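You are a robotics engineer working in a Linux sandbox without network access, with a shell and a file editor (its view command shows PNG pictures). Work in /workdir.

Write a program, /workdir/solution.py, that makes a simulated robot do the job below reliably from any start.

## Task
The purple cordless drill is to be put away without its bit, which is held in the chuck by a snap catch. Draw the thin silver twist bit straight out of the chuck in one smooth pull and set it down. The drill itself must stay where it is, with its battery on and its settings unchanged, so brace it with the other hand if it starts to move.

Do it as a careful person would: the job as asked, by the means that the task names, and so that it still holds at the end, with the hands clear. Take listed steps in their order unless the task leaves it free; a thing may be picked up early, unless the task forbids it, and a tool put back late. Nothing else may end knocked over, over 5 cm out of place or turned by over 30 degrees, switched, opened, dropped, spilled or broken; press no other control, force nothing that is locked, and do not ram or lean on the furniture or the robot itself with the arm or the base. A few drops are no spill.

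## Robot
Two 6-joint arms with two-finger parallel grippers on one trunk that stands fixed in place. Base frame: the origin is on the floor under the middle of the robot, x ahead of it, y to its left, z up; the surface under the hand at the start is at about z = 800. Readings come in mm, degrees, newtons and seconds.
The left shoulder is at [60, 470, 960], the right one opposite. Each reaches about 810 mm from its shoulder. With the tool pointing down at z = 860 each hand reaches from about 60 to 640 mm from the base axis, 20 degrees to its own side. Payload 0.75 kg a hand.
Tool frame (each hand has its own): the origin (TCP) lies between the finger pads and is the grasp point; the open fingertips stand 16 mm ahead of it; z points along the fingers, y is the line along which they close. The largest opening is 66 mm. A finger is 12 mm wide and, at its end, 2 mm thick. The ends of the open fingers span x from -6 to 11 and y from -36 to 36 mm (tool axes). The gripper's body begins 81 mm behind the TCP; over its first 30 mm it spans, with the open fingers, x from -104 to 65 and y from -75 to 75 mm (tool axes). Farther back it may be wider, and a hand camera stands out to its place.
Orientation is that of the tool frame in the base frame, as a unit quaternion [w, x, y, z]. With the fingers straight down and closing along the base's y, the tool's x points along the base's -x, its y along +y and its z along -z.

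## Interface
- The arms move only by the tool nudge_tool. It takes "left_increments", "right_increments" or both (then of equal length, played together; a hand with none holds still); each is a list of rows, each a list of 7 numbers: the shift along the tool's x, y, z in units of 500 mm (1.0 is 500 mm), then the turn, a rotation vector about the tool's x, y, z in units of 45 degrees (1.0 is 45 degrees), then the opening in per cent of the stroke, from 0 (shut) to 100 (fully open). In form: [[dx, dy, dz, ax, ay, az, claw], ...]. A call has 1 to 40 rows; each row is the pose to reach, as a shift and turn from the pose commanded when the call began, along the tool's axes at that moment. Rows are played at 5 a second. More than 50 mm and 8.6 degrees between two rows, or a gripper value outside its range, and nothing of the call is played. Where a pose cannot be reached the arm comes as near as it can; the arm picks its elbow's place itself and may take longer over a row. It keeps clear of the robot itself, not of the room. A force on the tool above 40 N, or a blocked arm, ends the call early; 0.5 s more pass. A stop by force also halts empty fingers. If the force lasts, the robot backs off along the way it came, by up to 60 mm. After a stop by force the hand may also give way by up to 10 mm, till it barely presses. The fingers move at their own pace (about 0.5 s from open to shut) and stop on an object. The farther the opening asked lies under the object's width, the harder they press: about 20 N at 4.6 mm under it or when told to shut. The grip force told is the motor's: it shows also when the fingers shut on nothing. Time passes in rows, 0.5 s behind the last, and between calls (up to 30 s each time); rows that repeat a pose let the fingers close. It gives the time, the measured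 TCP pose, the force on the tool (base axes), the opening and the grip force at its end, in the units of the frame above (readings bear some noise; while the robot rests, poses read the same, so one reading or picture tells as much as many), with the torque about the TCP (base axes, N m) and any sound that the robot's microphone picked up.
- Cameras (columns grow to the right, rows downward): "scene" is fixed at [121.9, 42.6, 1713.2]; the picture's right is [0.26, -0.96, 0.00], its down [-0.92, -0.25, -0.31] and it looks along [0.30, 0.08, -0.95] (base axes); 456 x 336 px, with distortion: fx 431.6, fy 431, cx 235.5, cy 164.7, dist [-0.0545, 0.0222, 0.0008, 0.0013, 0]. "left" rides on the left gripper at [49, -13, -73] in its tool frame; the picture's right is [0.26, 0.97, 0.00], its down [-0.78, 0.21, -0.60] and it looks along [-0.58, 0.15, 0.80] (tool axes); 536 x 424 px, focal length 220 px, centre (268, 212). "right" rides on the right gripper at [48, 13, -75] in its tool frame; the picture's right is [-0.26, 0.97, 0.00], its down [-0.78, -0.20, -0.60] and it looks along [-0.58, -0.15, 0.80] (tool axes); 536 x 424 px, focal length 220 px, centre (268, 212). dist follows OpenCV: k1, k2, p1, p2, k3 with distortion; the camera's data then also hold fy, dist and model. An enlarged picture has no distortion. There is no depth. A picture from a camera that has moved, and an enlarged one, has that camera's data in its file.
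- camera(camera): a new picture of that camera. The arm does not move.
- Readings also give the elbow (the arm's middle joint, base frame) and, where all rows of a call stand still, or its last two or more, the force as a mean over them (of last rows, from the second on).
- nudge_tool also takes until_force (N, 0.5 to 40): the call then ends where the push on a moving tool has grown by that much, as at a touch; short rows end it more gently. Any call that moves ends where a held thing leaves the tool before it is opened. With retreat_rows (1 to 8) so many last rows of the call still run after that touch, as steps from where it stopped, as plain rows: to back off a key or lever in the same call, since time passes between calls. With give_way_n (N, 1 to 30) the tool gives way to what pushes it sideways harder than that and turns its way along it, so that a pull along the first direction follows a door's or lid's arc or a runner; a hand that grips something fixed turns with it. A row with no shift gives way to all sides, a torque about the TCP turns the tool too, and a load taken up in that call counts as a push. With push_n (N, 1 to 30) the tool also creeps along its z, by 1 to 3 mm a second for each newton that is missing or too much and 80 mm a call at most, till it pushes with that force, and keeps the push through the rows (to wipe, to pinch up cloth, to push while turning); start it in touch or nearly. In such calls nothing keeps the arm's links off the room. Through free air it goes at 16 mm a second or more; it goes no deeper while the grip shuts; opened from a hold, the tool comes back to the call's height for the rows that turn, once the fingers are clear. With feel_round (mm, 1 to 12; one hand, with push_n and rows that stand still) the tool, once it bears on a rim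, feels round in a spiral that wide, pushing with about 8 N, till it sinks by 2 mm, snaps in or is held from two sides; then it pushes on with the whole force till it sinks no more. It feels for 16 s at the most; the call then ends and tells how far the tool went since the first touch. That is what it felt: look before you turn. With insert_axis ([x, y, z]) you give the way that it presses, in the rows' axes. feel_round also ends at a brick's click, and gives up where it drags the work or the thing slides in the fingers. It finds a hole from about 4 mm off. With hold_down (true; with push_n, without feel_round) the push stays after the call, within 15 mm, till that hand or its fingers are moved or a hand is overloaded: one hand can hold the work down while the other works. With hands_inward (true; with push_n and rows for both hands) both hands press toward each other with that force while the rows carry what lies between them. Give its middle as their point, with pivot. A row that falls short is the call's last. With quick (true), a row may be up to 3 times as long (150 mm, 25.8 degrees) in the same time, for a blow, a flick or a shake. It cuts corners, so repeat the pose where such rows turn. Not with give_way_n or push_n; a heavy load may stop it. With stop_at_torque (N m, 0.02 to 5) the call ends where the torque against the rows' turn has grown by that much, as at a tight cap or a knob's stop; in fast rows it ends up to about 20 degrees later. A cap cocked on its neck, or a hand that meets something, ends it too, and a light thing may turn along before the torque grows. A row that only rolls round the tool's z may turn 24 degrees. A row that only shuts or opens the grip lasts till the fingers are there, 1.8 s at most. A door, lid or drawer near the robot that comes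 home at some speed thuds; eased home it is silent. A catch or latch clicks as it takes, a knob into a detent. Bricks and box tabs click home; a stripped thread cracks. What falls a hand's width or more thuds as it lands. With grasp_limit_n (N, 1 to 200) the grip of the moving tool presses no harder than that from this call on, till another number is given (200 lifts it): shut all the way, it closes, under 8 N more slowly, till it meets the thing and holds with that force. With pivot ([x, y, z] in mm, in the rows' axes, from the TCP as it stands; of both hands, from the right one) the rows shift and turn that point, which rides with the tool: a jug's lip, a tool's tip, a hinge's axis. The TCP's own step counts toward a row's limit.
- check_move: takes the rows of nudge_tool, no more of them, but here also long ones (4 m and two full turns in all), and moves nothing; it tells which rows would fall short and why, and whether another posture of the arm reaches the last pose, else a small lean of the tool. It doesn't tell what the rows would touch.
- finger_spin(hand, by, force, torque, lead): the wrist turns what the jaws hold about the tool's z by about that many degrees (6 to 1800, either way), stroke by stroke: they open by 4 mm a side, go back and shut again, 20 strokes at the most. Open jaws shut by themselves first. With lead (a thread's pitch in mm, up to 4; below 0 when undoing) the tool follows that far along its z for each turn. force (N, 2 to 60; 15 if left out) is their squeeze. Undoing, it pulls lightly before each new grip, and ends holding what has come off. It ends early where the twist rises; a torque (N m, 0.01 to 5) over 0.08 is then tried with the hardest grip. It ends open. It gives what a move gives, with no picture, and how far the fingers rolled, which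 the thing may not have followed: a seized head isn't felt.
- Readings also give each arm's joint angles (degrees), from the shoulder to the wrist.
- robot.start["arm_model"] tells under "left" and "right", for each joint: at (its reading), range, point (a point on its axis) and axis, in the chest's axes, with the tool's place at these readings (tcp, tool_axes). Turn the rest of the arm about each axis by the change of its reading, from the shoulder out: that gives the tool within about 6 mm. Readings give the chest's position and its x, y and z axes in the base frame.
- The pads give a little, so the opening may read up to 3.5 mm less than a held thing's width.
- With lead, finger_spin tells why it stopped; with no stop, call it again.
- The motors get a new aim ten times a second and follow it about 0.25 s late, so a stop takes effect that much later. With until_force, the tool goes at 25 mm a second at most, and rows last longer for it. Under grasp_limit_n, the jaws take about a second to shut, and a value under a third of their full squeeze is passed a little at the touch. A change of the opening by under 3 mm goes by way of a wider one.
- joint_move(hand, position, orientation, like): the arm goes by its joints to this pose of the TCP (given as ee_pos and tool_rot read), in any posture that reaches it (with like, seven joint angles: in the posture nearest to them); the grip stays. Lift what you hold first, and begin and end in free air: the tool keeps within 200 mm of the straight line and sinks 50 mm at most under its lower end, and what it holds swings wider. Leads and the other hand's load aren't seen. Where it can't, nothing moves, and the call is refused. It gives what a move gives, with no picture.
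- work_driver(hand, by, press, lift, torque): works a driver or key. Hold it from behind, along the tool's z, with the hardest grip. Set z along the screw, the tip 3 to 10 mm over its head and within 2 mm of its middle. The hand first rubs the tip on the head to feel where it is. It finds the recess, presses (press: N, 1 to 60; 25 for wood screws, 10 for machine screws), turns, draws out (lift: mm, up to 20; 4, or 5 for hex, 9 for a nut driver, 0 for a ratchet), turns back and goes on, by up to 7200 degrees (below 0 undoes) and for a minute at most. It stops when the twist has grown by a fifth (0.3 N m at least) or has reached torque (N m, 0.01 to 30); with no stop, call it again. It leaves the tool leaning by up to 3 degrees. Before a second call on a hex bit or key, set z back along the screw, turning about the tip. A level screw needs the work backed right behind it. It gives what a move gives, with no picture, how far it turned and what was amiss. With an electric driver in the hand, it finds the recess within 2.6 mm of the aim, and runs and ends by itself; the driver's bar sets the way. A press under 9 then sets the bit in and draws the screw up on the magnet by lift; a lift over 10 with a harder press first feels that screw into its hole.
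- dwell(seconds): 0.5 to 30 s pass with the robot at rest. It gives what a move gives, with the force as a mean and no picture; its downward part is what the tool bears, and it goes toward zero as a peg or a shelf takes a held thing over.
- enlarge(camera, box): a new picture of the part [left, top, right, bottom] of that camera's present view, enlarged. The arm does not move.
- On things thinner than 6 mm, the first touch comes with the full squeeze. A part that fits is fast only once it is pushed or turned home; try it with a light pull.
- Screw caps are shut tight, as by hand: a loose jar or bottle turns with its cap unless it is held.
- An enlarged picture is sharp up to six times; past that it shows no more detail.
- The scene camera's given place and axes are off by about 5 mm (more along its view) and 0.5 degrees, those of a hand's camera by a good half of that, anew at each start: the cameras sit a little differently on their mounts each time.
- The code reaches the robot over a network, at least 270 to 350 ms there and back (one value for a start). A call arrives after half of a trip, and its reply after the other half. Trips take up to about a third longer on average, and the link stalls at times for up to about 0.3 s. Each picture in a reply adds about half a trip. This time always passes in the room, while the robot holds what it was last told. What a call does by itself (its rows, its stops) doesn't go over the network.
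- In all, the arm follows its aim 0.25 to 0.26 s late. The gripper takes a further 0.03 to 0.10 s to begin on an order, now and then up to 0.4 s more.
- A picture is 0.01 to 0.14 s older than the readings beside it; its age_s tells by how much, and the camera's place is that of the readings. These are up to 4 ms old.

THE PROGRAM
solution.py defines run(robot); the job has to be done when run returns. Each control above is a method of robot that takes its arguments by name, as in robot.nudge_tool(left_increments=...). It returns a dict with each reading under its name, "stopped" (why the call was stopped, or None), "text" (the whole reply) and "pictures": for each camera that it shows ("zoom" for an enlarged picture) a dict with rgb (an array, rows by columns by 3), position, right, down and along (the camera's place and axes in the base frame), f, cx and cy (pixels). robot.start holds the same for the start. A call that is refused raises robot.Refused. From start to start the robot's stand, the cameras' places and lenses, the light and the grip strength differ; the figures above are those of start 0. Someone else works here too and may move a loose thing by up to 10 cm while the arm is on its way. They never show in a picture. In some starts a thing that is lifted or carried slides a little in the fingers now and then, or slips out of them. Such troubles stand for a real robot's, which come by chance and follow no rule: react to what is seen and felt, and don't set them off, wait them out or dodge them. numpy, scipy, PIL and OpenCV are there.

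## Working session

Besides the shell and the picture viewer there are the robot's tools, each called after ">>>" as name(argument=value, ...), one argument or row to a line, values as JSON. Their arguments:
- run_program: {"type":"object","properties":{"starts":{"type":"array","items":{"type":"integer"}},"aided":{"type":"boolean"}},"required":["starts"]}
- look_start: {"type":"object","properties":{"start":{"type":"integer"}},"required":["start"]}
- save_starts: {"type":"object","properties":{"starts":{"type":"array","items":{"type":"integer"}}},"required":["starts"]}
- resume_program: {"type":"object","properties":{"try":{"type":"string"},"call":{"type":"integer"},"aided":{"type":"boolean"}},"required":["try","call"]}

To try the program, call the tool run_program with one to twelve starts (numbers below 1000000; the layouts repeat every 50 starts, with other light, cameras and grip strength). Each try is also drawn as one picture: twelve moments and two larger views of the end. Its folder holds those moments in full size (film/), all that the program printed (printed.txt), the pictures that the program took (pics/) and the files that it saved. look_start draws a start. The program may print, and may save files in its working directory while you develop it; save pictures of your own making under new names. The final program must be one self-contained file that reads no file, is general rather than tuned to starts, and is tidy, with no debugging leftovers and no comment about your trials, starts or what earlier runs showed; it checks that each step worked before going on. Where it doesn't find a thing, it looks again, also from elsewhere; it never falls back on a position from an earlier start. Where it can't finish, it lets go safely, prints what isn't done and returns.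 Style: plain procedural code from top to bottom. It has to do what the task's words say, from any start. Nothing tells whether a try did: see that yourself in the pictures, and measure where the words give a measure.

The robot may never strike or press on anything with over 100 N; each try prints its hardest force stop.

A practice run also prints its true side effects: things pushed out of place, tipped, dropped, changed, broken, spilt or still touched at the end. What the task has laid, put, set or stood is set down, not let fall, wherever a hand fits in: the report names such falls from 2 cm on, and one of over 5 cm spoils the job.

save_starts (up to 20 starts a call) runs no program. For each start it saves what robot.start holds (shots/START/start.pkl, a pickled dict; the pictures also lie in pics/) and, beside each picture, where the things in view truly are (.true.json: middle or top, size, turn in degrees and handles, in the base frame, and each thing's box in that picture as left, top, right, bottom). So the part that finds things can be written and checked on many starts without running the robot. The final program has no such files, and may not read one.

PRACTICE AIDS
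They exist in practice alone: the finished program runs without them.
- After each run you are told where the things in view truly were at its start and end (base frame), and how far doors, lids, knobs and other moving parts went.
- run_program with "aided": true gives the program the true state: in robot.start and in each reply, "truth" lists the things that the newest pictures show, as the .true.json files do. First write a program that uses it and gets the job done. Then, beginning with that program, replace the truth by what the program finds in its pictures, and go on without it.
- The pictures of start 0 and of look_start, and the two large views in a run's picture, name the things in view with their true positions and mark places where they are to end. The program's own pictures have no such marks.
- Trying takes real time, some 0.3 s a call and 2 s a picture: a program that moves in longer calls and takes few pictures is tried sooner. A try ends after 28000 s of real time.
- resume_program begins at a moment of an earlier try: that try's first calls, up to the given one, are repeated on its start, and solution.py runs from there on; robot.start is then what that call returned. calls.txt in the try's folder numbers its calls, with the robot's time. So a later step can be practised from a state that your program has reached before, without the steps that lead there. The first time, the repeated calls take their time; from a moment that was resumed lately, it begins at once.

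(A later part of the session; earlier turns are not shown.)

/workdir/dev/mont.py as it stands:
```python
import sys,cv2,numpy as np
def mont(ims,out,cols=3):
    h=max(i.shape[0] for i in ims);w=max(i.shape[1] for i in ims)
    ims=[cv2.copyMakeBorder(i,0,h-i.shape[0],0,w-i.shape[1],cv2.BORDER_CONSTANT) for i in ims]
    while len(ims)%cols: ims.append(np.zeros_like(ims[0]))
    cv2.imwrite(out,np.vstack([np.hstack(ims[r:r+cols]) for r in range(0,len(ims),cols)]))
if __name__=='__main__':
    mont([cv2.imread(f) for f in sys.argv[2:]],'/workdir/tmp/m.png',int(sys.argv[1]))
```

View /workdir/tmp/m.png

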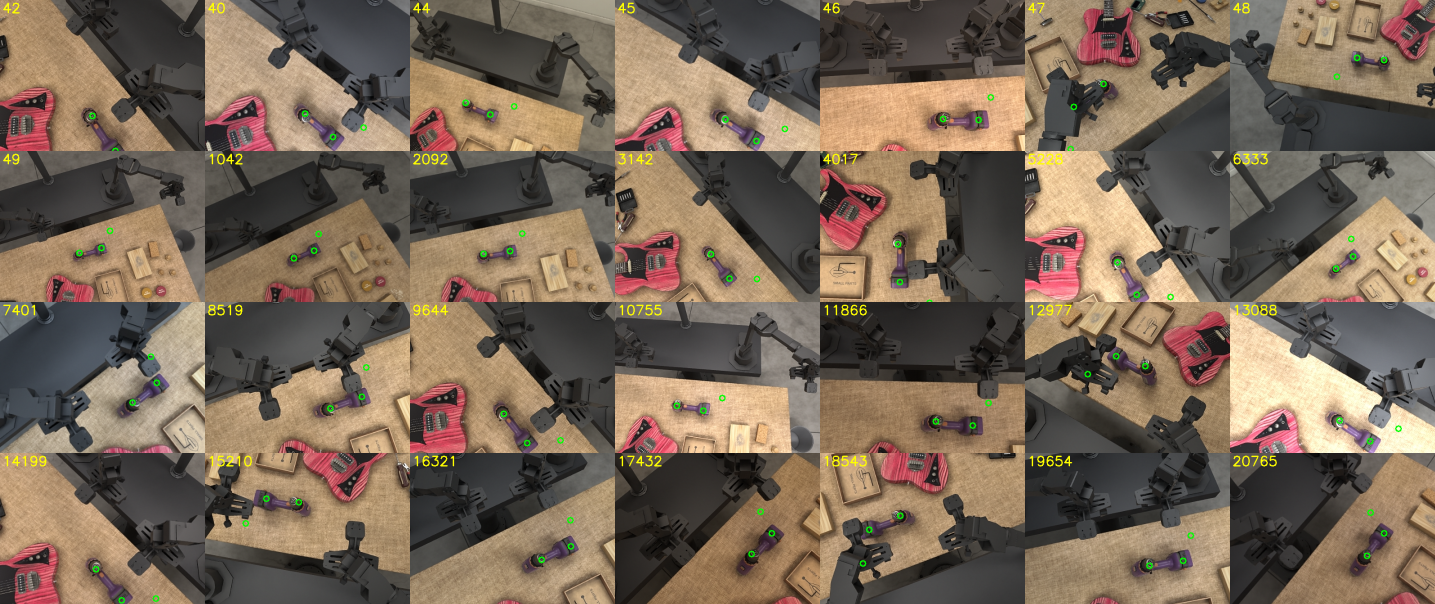

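>>> run_program(
  starts=[20765,17432,13088,5228,4017,1042,6333,14199,7401,44,47,49],
)

```text
start 20765: the program ran to its end; ended at 109 s after 62 calls; force stops 0; side effects: none; picture: runs/062_start20765/film.png
truly, at the start (base frame, mm): drill chuck middle [515.0, 90.0, 963.0], turned to -0.0 degrees (shut 0.0, open 360.0); twist bit middle [516.0, 100.0, 1001.0], turned -92.0 degrees; drill clutch ring middle [515.0, 83.0, 933.0], turned to 300.0 degrees (shut 0.0, open 300.0); drill trigger middle [516.0, 121.0, 897.0], slid to -0.0 (shut 0.0, open 8.0); drill battery middle [520.0, 239.0, 859.0], turned -92.0 degrees; cordless drill middle [515.0, 123.0, 862.0], turned -92.0 degrees; battery latch middle [558.0, 235.0, 889.0], turned to -0.0 degrees (shut 0.0, open 10.0); drill gear switch middle [514.0, 37.0, 898.0], slid to 0.0 (shut 0.0, open 10.0)
truly, at the end (base frame, mm): drill chuck middle [515.0, 90.0, 963.0], turned to -1.4 degrees (shut 0.0, open 360.0); twist bit middle [375.0, 370.0, 802.0], turned -112.0 degrees; sanding block middle [630.0, 610.0, 815.0], turned -10.0 degrees
truly, parts that move: drill chuck turns from 0 (shut) to 360 (open) degrees: -0 at the start, -1.6 to 0.6 on the way, -1.4 at the end; drill clutch ring turns from 0 (shut) to 300 (open) degrees: 300 at the start, 300 to 300 on the way, 300 at the end; drill trigger slides from 0 (shut) to 8 (open) mm: -0 at the start, -0 to -0 on the way, -0 at the end; battery latch turns from 0 (shut) to 10 (open) degrees: -0 at the start, -0 to -0 on the way, -0 at the end; drill gear switch slides from 0 (shut) to 10 (open) mm: 0 at the start, 0 to 0 on the way, 0 at the end; guitar tone knob turns from 0 (shut) to 300 (open) degrees: 150 at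 the start, 150 to 150 on the way, 150 at the end; guitar volume knob turns from 0 (shut) to 300 (open) degrees: 0 at the start, 0 to 0 on the way, 0 at the end
Done: the bit lies on the table and the drill is where it was

start 17432: the program ran to its end; ended at 113 s after 65 calls; force stops 0; side effects: none; picture: runs/062_start17432/film.png
truly, at the start (base frame, mm): drill chuck middle [466.0, 90.0, 963.0], turned to -0.0 degrees (shut 0.0, open 360.0); twist bit middle [466.0, 100.0, 1001.0], turned -92.0 degrees; drill clutch ring middle [465.0, 83.0, 933.0], turned to 300.0 degrees (shut 0.0, open 300.0); drill trigger middle [466.0, 121.0, 897.0], slid to -0.0 (shut 0.0, open 8.0); drill gear switch middle [464.0, 37.0, 898.0], slid to 0.0 (shut 0.0, open 10.0); cordless drill middle [465.0, 123.0, 862.0], turned -92.0 degrees; battery latch middle [508.0, 234.0, 889.0], turned to -0.0 degrees (shut 0.0, open 10.0); drill battery middle [470.0, 239.0, 859.0], turned -92.0 degrees; guitar tone knob middle [620.0, -133.0, 853.0], turned to 150.0 degrees (shut 0.0, open 300.0)
truly, at the end (base frame, mm): drill chuck middle [465.0, 90.0, 963.0], turned to 0.6 degrees (shut 0.0, open 360.0); sanding block middle [580.0, 610.0, 815.0], turned -10.0 degrees; twist bit middle [355.0, 371.0, 802.0], turned -111.0 degrees
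truly, parts that move: drill chuck turns from 0 (shut) to 360 (open) degrees: -0 at the start, -0 to 0.6 on the way, 0.6 at the end; drill clutch ring turns from 0 (shut) to 300 (open) degrees: 300 at the start, 300 to 300 on the way, 300 at the end; drill trigger slides from 0 (shut) to 8 (open) mm: -0 at the start, -0 to -0 on the way, -0 at the end; drill gear switch slides from 0 (shut) to 10 (open) mm: 0 at the start, 0 to 0 on the way, 0 at the end; battery latch turns from 0 (shut) to 10 (open) degrees: -0 at the start, -0 to -0 on the way, -0 at the end; guitar tone knob turns from 0 (shut) to 300 (open) degrees: 150 at the start, 150 to 150 on the way, 150 at the end; guitar volume knob turns from 0 (shut) to 300 (open) degrees: 0 at the start, 0 to 0 on the way, 0 at the end
Done: the bit lies on the table and the drill is where it was

start 13088: the program ran to its end; ended at 120 s after 69 calls; force stops 0; side effects: none; picture: runs/062_start13088/film.png
truly, at the start (base frame, mm): drill chuck middle [466.0, 90.0, 963.0], turned to -0.0 degrees (shut 0.0, open 360.0); twist bit middle [466.0, 100.0, 1001.0], turned -92.0 degrees; drill clutch ring middle [465.0, 83.0, 933.0], turned to 300.0 degrees (shut 0.0, open 300.0); drill trigger middle [466.0, 121.0, 897.0], slid to -0.0 (shut 0.0, open 8.0); drill direction switch middle [470.0, 100.0, 887.0], slid to -4.0 (shut -4.0, open 4.0); drill gear switch middle [464.0, 37.0, 898.0], slid to 0.0 (shut 0.0, open 10.0); cordless drill middle [465.0, 123.0, 862.0], turned -92.0 degrees; battery latch middle [508.0, 234.0, 889.0], turned to -0.0 degrees (shut 0.0, open 10.0); drill battery middle [470.0, 239.0, 859.0], turned -92.0 degrees; guitar tone knob middle [620.0, -133.0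, 853.0], turned to 150.0 degrees (shut 0.0, open 300.0)
truly, at the end (base frame, mm): drill chuck middle [466.0, 90.0, 963.0], turned to -0.1 degrees (shut 0.0, open 360.0); sanding block middle [580.0, 610.0, 815.0], turned -10.0 degrees; twist bit middle [351.0, 341.0, 802.0], turned -112.0 degrees
truly, parts that move: drill chuck turns from 0 (shut) to 360 (open) degrees: -0 at the start, -0.2 to 0.2 on the way, -0.1 at the end; drill clutch ring turns from 0 (shut) to 300 (open) degrees: 300 at the start, 300 to 300 on the way, 300 at the end; drill trigger slides from 0 (shut) to 8 (open) mm: -0 at the start, -0 to -0 on the way, -0 at the end; drill direction switch slides from -4 (shut) to 4 (open) mm: -4 at the start, -4 to -4 on the way, -4 at the end; drill gear switch slides from 0 (shut) to 10 (open) mm: 0 at the start, 0 to 0 on the way, 0 at the end; battery latch turns from 0 (shut) to 10 (open) degrees: -0 at the start, -0 to -0 on the way, -0 at the end; guitar tone knob turns from 0 (shut) to 300 (open) degrees: 150 at the start, 150 to 150 on the way, 150 at the end; guitar volume knob turns from 0 (shut) to 300 (open) degrees: 0 at the start, 0 to 0 on the way, 0 at the end
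Done: the bit lies on the table and the drill is where it was

start 5228: the program ran to its end; ended at 117 s after 67 calls; force stops 0; side effects: none; picture: runs/062_start5228/film.png
truly, at the start (base frame, mm): drill chuck middle [466.0, 140.0, 963.0], turned to -0.0 degrees (shut 0.0, open 360.0); twist bit middle [466.0, 150.0, 1001.0], turned -92.0 degrees; drill clutch ring middle [465.0, 133.0, 933.0], turned to 300.0 degrees (shut 0.0, open 300.0); drill trigger middle [466.0, 171.0, 897.0], slid to -0.0 (shut 0.0, open 8.0); drill gear switch middle [464.0, 87.0, 898.0], slid to 0.0 (shut 0.0, open 10.0); drill direction switch middle [470.0, 150.0, 887.0], slid to -4.0 (shut -4.0, open 4.0); cordless drill middle [465.0, 173.0, 862.0], turned -92.0 degrees; battery latch middle [508.0, 284.0, 889.0], turned to -0.0 degrees (shut 0.0, open 10.0); drill battery middle [470.0, 289.0, 859.0], turned -92.0 degrees; guitar tone knob middle [620.0, -83.0, 853.0], turned to 150.0 degrees (shut 0.0, open 300.0); guitar volume knob middle [648.0, -99.0, 853.0], turned to 0.0 degrees (shut 0.0, open 300.0)
truly, at the end (base frame, mm): drill chuck middle [468.0, 142.0, 963.0], turned to -0.5 degrees (shut 0.0, open 360.0); sanding block middle [580.0, 660.0, 815.0], turned -10.0 degrees
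truly, parts that move: drill chuck turns from 0 (shut) to 360 (open) degrees: -0 at the start, -0.6 to 0.2 on the way, -0.5 at the end; drill clutch ring turns from 0 (shut) to 300 (open) degrees: 300 at the start, 300 to 300 on the way, 300 at the end; drill trigger slides from 0 (shut) to 8 (open) mm: -0 at the start, -0 to -0 on the way, -0 at the end; drill gear switch slides from 0 (shut) to 10 (open) mm: 0 at the start, 0 to 0 on the way, 0 at the end; drill direction switch slides from -4 (shut) to 4 (open) mm: -4 at the start, -4 to -4 on the way, -4 at the end; battery latch turns from 0 (shut) to 10 (open) degrees: -0 at the start, -0 to -0 on the way, -0 at the end; guitar tone knob turns from 0 (shut) to 300 (open) degrees: 150 at the start, 150 to 150 on the way, 150 at the end; guitar volume knob turns from 0 (shut) to 300 (open) degrees: 0 at the start, 0 to 0 on the way, 0 at the end
Done: the bit lies on the table and the drill is where it was

start 4017: the program ran to its end; ended at 115 s after 67 calls; force stops 0; side effects: none; picture: runs/062_start4017/film.png
truly, at the start (base frame, mm): drill chuck middle [465.0, 90.0, 963.0], turned to -0.0 degrees (shut 0.0, open 360.0); twist bit middle [466.0, 100.0, 1001.0], turned -92.0 degrees; drill clutch ring middle [465.0, 83.0, 933.0], turned to 300.0 degrees (shut 0.0, open 300.0); drill trigger middle [466.0, 121.0, 897.0], slid to -0.0 (shut 0.0, open 8.0); drill battery middle [470.0, 239.0, 859.0], turned -92.0 degrees; battery latch middle [508.0, 235.0, 889.0], turned to -0.0 degrees (shut 0.0, open 10.0); cordless drill middle [465.0, 123.0, 862.0], turned -92.0 degrees; drill gear switch middle [464.0, 37.0, 898.0], slid to 0.0 (shut 0.0, open 10.0); guitar tone knob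 middle [620.0, -133.0, 853.0], turned to 150.0 degrees (shut 0.0, open 300.0); guitar volume knob middle [648.0, -149.0, 853.0], turned to 0.0 degrees (shut 0.0, open 300.0)
truly, at the end (base frame, mm): drill chuck middle [466.0, 91.0, 963.0], turned to 0.4 degrees (shut 0.0, open 360.0); sanding block middle [580.0, 610.0, 815.0], turned -10.0 degrees
truly, parts that move: drill chuck turns from 0 (shut) to 360 (open) degrees: -0 at the start, -0 to 0.9 on the way, 0.4 at the end; drill clutch ring turns from 0 (shut) to 300 (open) degrees: 300 at the start, 300 to 300 on the way, 300 at the end; drill trigger slides from 0 (shut) to 8 (open) mm: -0 at the start, -0 to -0 on the way, -0 at the end; battery latch turns from 0 (shut) to 10 (open) degrees: -0 at the start, -0 to -0 on the way, -0 at the end; drill gear switch slides from 0 (shut) to 10 (open) mm: 0 at the start, 0 to 0 on the way, 0 at the end; guitar tone knob turns from 0 (shut) to 300 (open) degrees: 150 at the start, 150 to 150 on the way, 150 at the end; guitar volume knob turns from 0 (shut) to 300 (open) degrees: 0 at the start, 0 to 0 on the way, 0 at the end; drill direction switch slides from -4 (shut) to 4 (open) mm: -4 at the start, -4 to -4 on the way, -4 at the end
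Done: the bit lies on the table and the drill is where it was

start 1042: the program ran to its end; ended at 108 s after 63 calls; force stops 0; side effects: none; picture: runs/062_start1042/film.png
truly, at the start (base frame, mm): drill chuck middle [466.0, 90.0, 963.0], turned to -0.0 degrees (shut 0.0, open 360.0); drill gear switch middle [464.0, 37.0, 898.0], slid to 0.0 (shut 0.0, open 10.0); drill clutch ring middle [465.0, 83.0, 933.0], turned to 300.0 degrees (shut 0.0, open 300.0); drill trigger middle [466.0, 121.0, 897.0], slid to -0.0 (shut 0.0, open 8.0); cordless drill middle [465.0, 123.0, 862.0], turned -92.0 degrees; sanding block middle [580.0, 610.0, 815.0], turned -10.0 degrees; guitar tone knob middle [620.0, -133.0, 853.0], turned to 150.0 degrees (shut 0.0, open 300.0); drill battery middle [470.0, 239.0, 859.0], turned -92.0 degrees
truly, at the end (base frame, mm): drill chuck middle [466.0, 90.0, 963.0], turned to 0.0 degrees (shut 0.0, open 360.0); sanding block middle [580.0, 610.0, 815.0], turned -10.0 degrees; twist bit middle [333.0, 362.0, 802.0], turned -113.0 degrees
truly, parts that move: drill chuck turns from 0 (shut) to 360 (open) degrees: -0 at the start, -0.2 to 0.1 on the way, 0 at the end; drill gear switch slides from 0 (shut) to 10 (open) mm: 0 at the start, 0 to 0 on the way, 0 at the end; drill clutch ring turns from 0 (shut) to 300 (open) degrees: 300 at the start, 300 to 300 on the way, 300 at the end; drill trigger slides from 0 (shut) to 8 (open) mm: -0 at the start, -0 to -0 on the way, -0 at the end; guitar tone knob turns from 0 (shut) to 300 (open) degrees: 150 at the start, 150 to 150 on the way, 150 at the end; guitar volume knob turns from 0 (shut) to 300 (open) degrees: 0 at the start, 0 to 0 on the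 way, 0 at the end
Done: the bit lies on the table and the drill is where it was

start 6333: the program ran to its end; ended at 116 s after 67 calls; force stops 0; side effects: none; picture: runs/062_start6333/film.png
truly, at the start (base frame, mm): drill chuck middle [516.0, 90.0, 963.0], turned to -0.0 degrees (shut 0.0, open 360.0); drill gear switch middle [514.0, 37.0, 898.0], slid to 0.0 (shut 0.0, open 10.0); drill clutch ring middle [515.0, 83.0, 933.0], turned to 300.0 degrees (shut 0.0, open 300.0); drill trigger middle [516.0, 121.0, 897.0], slid to -0.0 (shut 0.0, open 8.0); cordless drill middle [515.0, 123.0, 862.0], turned -92.0 degrees
truly, at the end (base frame, mm): drill chuck middle [515.0, 90.0, 963.0], turned to 1.0 degrees (shut 0.0, open 360.0); twist bit middle [393.0, 358.0, 802.0], turned -107.0 degrees; sanding block middle [630.0, 610.0, 815.0], turned -10.0 degrees
truly, parts that move: drill chuck turns from 0 (shut) to 360 (open) degrees: -0 at the start, -0 to 1.2 on the way, 1 at the end; drill gear switch slides from 0 (shut) to 10 (open) mm: 0 at the start, 0 to 0 on the way, 0 at the end; drill clutch ring turns from 0 (shut) to 300 (open) degrees: 300 at the start, 300 to 300 on the way, 300 at the end; drill trigger slides from 0 (shut) to 8 (open) mm: -0 at the start, -0 to -0 on the way, -0 at the end; guitar tone knob turns from 0 (shut) to 300 (open) degrees: 150 at the start, 150 to 150 on the way, 150 at the end; guitar volume knob turns from 0 (shut) to 300 (open) degrees: 0 at the start, 0 to 0 on the way, 0 at the end
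Done: the bit lies on the table and the drill is where it was

start 14199: the program ran to its end; ended at 110 s after 63 calls; force stops 0; side effects: none; picture: runs/062_start14199/film.png
truly, at the start (base frame, mm): drill chuck middle [465.0, 90.0, 963.0], turned to -0.0 degrees (shut 0.0, open 360.0); twist bit middle [466.0, 100.0, 1001.0], turned -92.0 degrees; drill clutch ring middle [465.0, 83.0, 933.0], turned to 300.0 degrees (shut 0.0, open 300.0); drill trigger middle [466.0, 121.0, 897.0], slid to -0.0 (shut 0.0, open 8.0); drill gear switch middle [464.0, 37.0, 898.0], slid to 0.0 (shut 0.0, open 10.0); drill direction switch middle [470.0, 100.0, 887.0], slid to -4.0 (shut -4.0, open 4.0); drill battery middle [470.0, 239.0, 859.0], turned -92.0 degrees; cordless drill middle [465.0, 123.0, 862.0], turned -92.0 degrees; battery latch middle [508.0, 235.0, 889.0], turned to -0.0 degrees (shut 0.0, open 10.0); guitar tone knob middle [620.0, -133.0, 853.0], turned to 150.0 degrees (shut 0.0, open 300.0); guitar volume knob middle [648.0, -149.0, 853.0], turned to 0.0 degrees (shut 0.0, open 300.0)
truly, at the end (base frame, mm): drill chuck middle [465.0, 89.0, 963.0], turned to 2.1 degrees (shut 0.0, open 360.0); sanding block middle [580.0, 610.0, 815.0], turned -10.0 degrees
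truly, parts that move: drill chuck turns from 0 (shut) to 360 (open) degrees: -0 at the start, -0 to 2.2 on the way, 2.1 at the end; drill clutch ring turns from 0 (shut) to 300 (open) degrees: 300 at the start, 300 to 300 on the way, 300 at the end; drill trigger slides from 0 (shut) to 8 (open) mm: -0 at the start, -0 to -0 on the way, -0 at the end; drill gear switch slides from 0 (shut) to 10 (open) mm: 0 at the start, 0 to 0 on the way, 0 at the end; drill direction switch slides from -4 (shut) to 4 (open) mm: -4 at the start, -4 to -4 on the way, -4 at the end; battery latch turns from 0 (shut) to 10 (open) degrees: -0 at the start, -0 to -0 on the way, -0 at the end; guitar tone knob turns from 0 (shut) to 300 (open) degrees: 150 at the start, 150 to 150 on the way, 150 at the end; guitar volume knob turns from 0 (shut) to 300 (open) degrees: 0 at the start, 0 to 0 on the way, 0 at the end
Done: the bit lies on the table and the drill is where it was

start 7401: the program ran to its end; ended at 112 s after 63 calls; force stops 0; side effects: none; picture: runs/062_start7401/film.png
truly, at the start (base frame, mm): drill chuck middle [415.0, 40.0, 963.0], turned to -0.0 degrees (shut 0.0, open 360.0); twist bit middle [416.0, 50.0, 1001.0], turned -92.0 degrees; drill clutch ring middle [415.0, 33.0, 933.0], turned to 300.0 degrees (shut 0.0, open 300.0); drill trigger middle [416.0, 71.0, 897.0], slid to -0.0 (shut 0.0, open 8.0); drill gear switch middle [414.0, -13.0, 898.0], slid to 0.0 (shut 0.0, open 10.0); cordless drill middle [415.0, 73.0, 862.0], turned -92.0 degrees; battery latch middle [458.0, 185.0, 889.0], turned to -0.0 degrees (shut 0.0, open 10.0); drill battery middle [420.0, 189.0, 859.0], turned -92.0 degrees; guitar tone knob middle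 [570.0, -183.0, 853.0], turned to 150.0 degrees (shut 0.0, open 300.0); guitar volume knob middle [598.0, -199.0, 853.0], turned to 0.0 degrees (shut 0.0, open 300.0); pickup selector switch middle [628.0, -213.0, 858.0], turned to -28.0 degrees (shut -28.0, open 28.0)
truly, at the end (base frame, mm): drill chuck middle [415.0, 40.0, 963.0], turned to 0.2 degrees (shut 0.0, open 360.0); sanding block middle [530.0, 560.0, 815.0], turned -10.0 degrees; drill gear switch middle [414.0, -13.0, 898.0], slid to 0.0 (shut 0.0, open 10.0); guitar tone knob middle [570.0, -183.0, 853.0], turned to 150.0 degrees (shut 0.0, open 300.0); drill clutch ring middle [415.0, 33.0, 933.0], turned to 300.0 degrees (shut 0.0, open 300.0); guitar volume knob middle [598.0, -199.0, 853.0], turned to 0.0 degrees (shut 0.0, open 300.0); yellow felt pad middle [620.0, 640.0, 823.0], turned -90.0 degrees; pickup selector switch middle [628.0, -213.0, 858.0], turned to -28.0 degrees (shut -28.0, open 28.0)
truly, parts that move: drill chuck turns from 0 (shut) to 360 (open) degrees: -0 at the start, -0 to 0.3 on the way, 0.2 at the end; drill clutch ring turns from 0 (shut) to 300 (open) degrees: 300 at the start, 300 to 300 on the way, 300 at the end; drill trigger slides from 0 (shut) to 8 (open) mm: -0 at the start, -0 to -0 on the way, -0 at the end; drill gear switch slides from 0 (shut) to 10 (open) mm: 0 at the start, 0 to 0 on the way, 0 at the end; battery latch turns from 0 (shut) to 10 (open) degrees: -0 at the start, -0 to -0 on the way, -0 at the end; guitar tone knob turns from 0 (shut) to 300 (open) degrees: 150 at the start, 150 to 150 on the way, 150 at the end; guitar volume knob turns from 0 (shut) to 300 (open) degrees: 0 at the start, 0 to 0 on the way, 0 at the end; pickup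 selector switch turns from -28 (shut) to 28 (open) degrees: -28 at the start, -28 to -28 on the way, -28 at the end
Done: the bit lies on the table and the drill is where it was

start 44: the program ran to its end; ended at 110 s after 62 calls; force stops 0; side effects: none; picture: runs/062_start44/film.png
truly, at the start (base frame, mm): drill chuck middle [466.0, 90.0, 963.0], turned to -0.0 degrees (shut 0.0, open 360.0); twist bit middle [466.0, 100.0, 1001.0], turned -92.0 degrees; drill clutch ring middle [465.0, 83.0, 933.0], turned to 300.0 degrees (shut 0.0, open 300.0); drill trigger middle [466.0, 121.0, 897.0], slid to -0.0 (shut 0.0, open 8.0); cordless drill middle [465.0, 123.0, 862.0], turned -92.0 degrees; sanding block middle [580.0, 610.0, 815.0], turned -10.0 degrees; guitar tone knob middle [620.0, -133.0, 853.0], turned to 150.0 degrees (shut 0.0, open 300.0)
truly, at the end (base frame, mm): drill chuck middle [465.0, 90.0, 963.0], turned to 0.3 degrees (shut 0.0, open 360.0); sanding block middle [580.0, 610.0, 815.0], turned -10.0 degrees; twist bit middle [349.0, 352.0, 802.0], turned -121.0 degrees
truly, parts that move: drill chuck turns from 0 (shut) to 360 (open) degrees: -0 at the start, -0 to 0.7 on the way, 0.3 at the end; drill clutch ring turns from 0 (shut) to 300 (open) degrees: 300 at the start, 300 to 300 on the way, 300 at the end; drill trigger slides from 0 (shut) to 8 (open) mm: -0 at the start, -0 to -0 on the way, -0 at the end; guitar tone knob turns from 0 (shut) to 300 (open) degrees: 150 at the start, 150 to 150 on the way, 150 at the end; guitar volume knob turns from 0 (shut) to 300 (open) degrees: 0 at the start, 0 to 0 on the way, 0 at the end
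Done: the bit lies on the table and the drill is where it was

start 47: the program ran to its end; ended at 109 s after 62 calls; force stops 0; side effects: none; picture: runs/062_start47/film.png
truly, at the start (base frame, mm): drill chuck middle [465.0, 140.0, 963.0], turned to -0.0 degrees (shut 0.0, open 360.0); twist bit middle [466.0, 150.0, 1001.0], turned -92.0 degrees; drill clutch ring middle [465.0, 133.0, 933.0], turned to 300.0 degrees (shut 0.0, open 300.0); drill trigger middle [466.0, 171.0, 897.0], slid to -0.0 (shut 0.0, open 8.0); drill battery middle [470.0, 289.0, 859.0], turned -92.0 degrees; cordless drill middle [465.0, 173.0, 862.0], turned -92.0 degrees; drill gear switch middle [464.0, 87.0, 898.0], slid to 0.0 (shut 0.0, open 10.0); guitar tone knob middle [620.0, -83.0, 853.0], turned to 150.0 degrees (shut 0.0, open 300.0); guitar volume knob middle [648.0, -99.0, 853.0], turned to 0.0 degrees (shut 0.0, open 300.0)
truly, at the end (base frame, mm): drill chuck middle [466.0, 141.0, 963.0], turned to 0.0 degrees (shut 0.0, open 360.0); sanding block middle [580.0, 660.0, 815.0], turned -10.0 degrees; twist bit middle [458.0, 430.0, 802.0], turned -89.0 degrees
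truly, parts that move: drill chuck turns from 0 (shut) to 360 (open) degrees: -0 at the start, -0 to 0.6 on the way, 0 at the end; drill clutch ring turns from 0 (shut) to 300 (open) degrees: 300 at the start, 300 to 300 on the way, 300 at the end; drill trigger slides from 0 (shut) to 8 (open) mm: -0 at the start, -0 to -0 on the way, -0 at the end; drill gear switch slides from 0 (shut) to 10 (open) mm: 0 at the start, 0 to 0 on the way, 0 at the end; guitar tone knob turns from 0 (shut) to 300 (open) degrees: 150 at the start, 150 to 150 on the way, 150 at the end; guitar volume knob turns from 0 (shut) to 300 (open) degrees: 0 at the start, 0 to 0 on the way, 0 at the end
Done: the bit lies on the table and the drill is where it was

start 49: the program ran to its end; ended at 108 s after 62 calls; force stops 0; side effects: none; picture: runs/062_start49/film.png
truly, at the start (base frame, mm): drill chuck middle [466.0, 90.0, 963.0], turned to -0.0 degrees (shut 0.0, open 360.0); drill clutch ring middle [465.0, 83.0, 933.0], turned to 300.0 degrees (shut 0.0, open 300.0); drill trigger middle [466.0, 121.0, 897.0], slid to -0.0 (shut 0.0, open 8.0); cordless drill middle [465.0, 123.0, 862.0], turned -92.0 degrees; sanding block middle [580.0, 610.0, 815.0], turned -10.0 degrees; drill battery middle [470.0, 239.0, 859.0], turned -92.0 degrees; guitar tone knob middle [620.0, -133.0, 853.0], turned to 150.0 degrees (shut 0.0, open 300.0); guitar volume knob middle [648.0, -149.0, 853.0], turned to 0.0 degrees (shut 0.0, open 300.0)
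truly, at the end (base frame, mm): drill chuck middle [465.0, 89.0, 963.0], turned to 1.0 degrees (shut 0.0, open 360.0); sanding block middle [580.0, 610.0, 815.0], turned -10.0 degrees; twist bit middle [353.0, 340.0, 802.0], turned -112.0 degrees
truly, parts that move: drill chuck turns from 0 (shut) to 360 (open) degrees: -0 at the start, -0 to 1.2 on the way, 1 at the end; drill clutch ring turns from 0 (shut) to 300 (open) degrees: 300 at the start, 300 to 300 on the way, 300 at the end; drill trigger slides from 0 (shut) to 8 (open) mm: -0 at the start, -0 to -0 on the way, -0 at the end; guitar tone knob turns from 0 (shut) to 300 (open) degrees: 150 at the start, 150 to 150 on the way, 150 at the end; guitar volume knob turns from 0 (shut) to 300 (open) degrees: 0 at the start, 0 to 0 on the way, 0 at the end
Done: the bit lies on the table and the drill is where it was
```

```bash
cd /workdir/dev; python3 - <<'E'
import cv2,glob,os
from mont import mont
ims=[]
for r in sorted(glob.glob('/workdir/runs/062_*')):
    im=cv2.imread(sorted(glob.glob(r+'/pics/*_left.png'))[-1])[20:300,120:440]
    cv2.putText(im,r.split('_')[-1],(5,22),0,.7,(0,255,255),2);ims.append(cv2.resize(im,None,fx=.7,fy=.7,interpolation=cv2.INTER_AREA))
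mont(ims,'/workdir/tmp/m.png',6)
E
cmp ../solution.py final_a.py && cmp ../solution.py ../runs/062_start49/solution.py && echo same; grep -n "#" ../solution.py | cut -c1-150; grep -l Setback ../runs/06[02]_*/printed.txt
```

```text
same
15:# The drill rests on its back and its battery, so the chuck points up and leans toward the battery.
18:PINCH_AT, BRACE_AT = 13.0, -28.0  # along the chuck's axis, from its nose
20:# Motor, chuck, handle and battery: from and to (from the nose toward the battery), half the width, height.
23:# Where the bit and the sleeve sit in the tool frame. The bit is held best just behind the raised fingertips,
24:# where the fingers close to SEATED_WIDTH.
29:JOINT_STIFFNESS = np.array([136.0, 220.0, np.inf, 300.0, 150.0, 230.0, 150.0])  # N m per radian
36:# Geometry
81:# Finding the drill and a bare spot from afar
99:    purple = [grid([48, 58, 68, 78, 88], [-10, 0, 10], [74]),  # handle
100:              grid([102], [-24, -8, 8, 24], [95]),  # foot
101:              grid([152, 162], [-28, -10, 10, 28], [108])]  # battery
102:    other = [grid([45, 60, 75], [-42, -30, 30, 42], [62]),  # beside the handle
103:             grid([124, 136], [-24, 0, 24], [116]),  # grey band
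104:             grid([-16, -4, 8], [-10, 10], [172]),  # chuck
105:             grid([184], [-24, 0, 24], [80]), grid([135, 160], [-54, 54], [80])]  # round the battery
234:# Fitting outlines in a hand camera's picture; places are in the tool frame
394:# Moving and looking. The dict s holds the robot, its last readings, each hand's aim, opening and camera mount,
395:# and where the bit is: "in the chuck", "left" or "right" for a hand, "fallen", "lost", "out of reach" or "set down".
578:# The steps of the job
821:            if s["bit"] in ("in the chuck", "lost"):  # a lost bit may have slid back into the chuck
```

View /workdir/tmp/m.png

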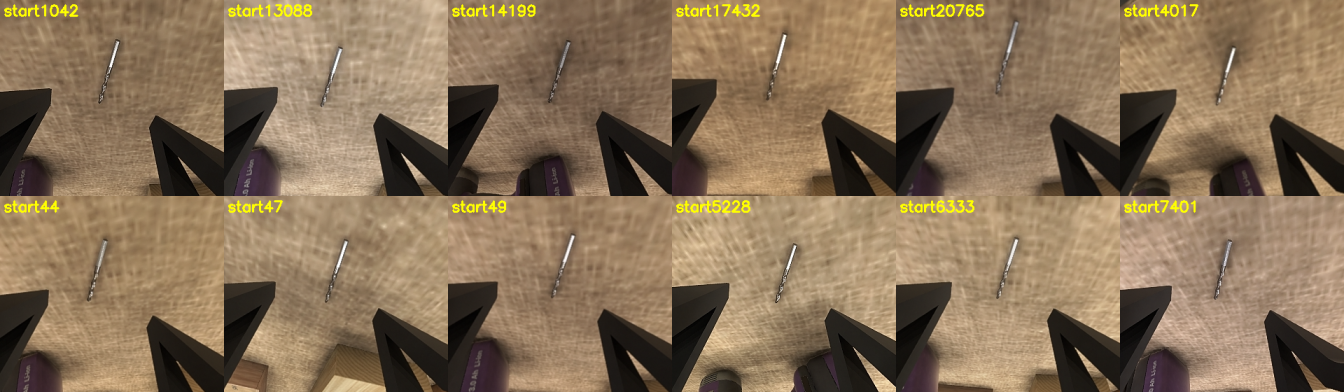

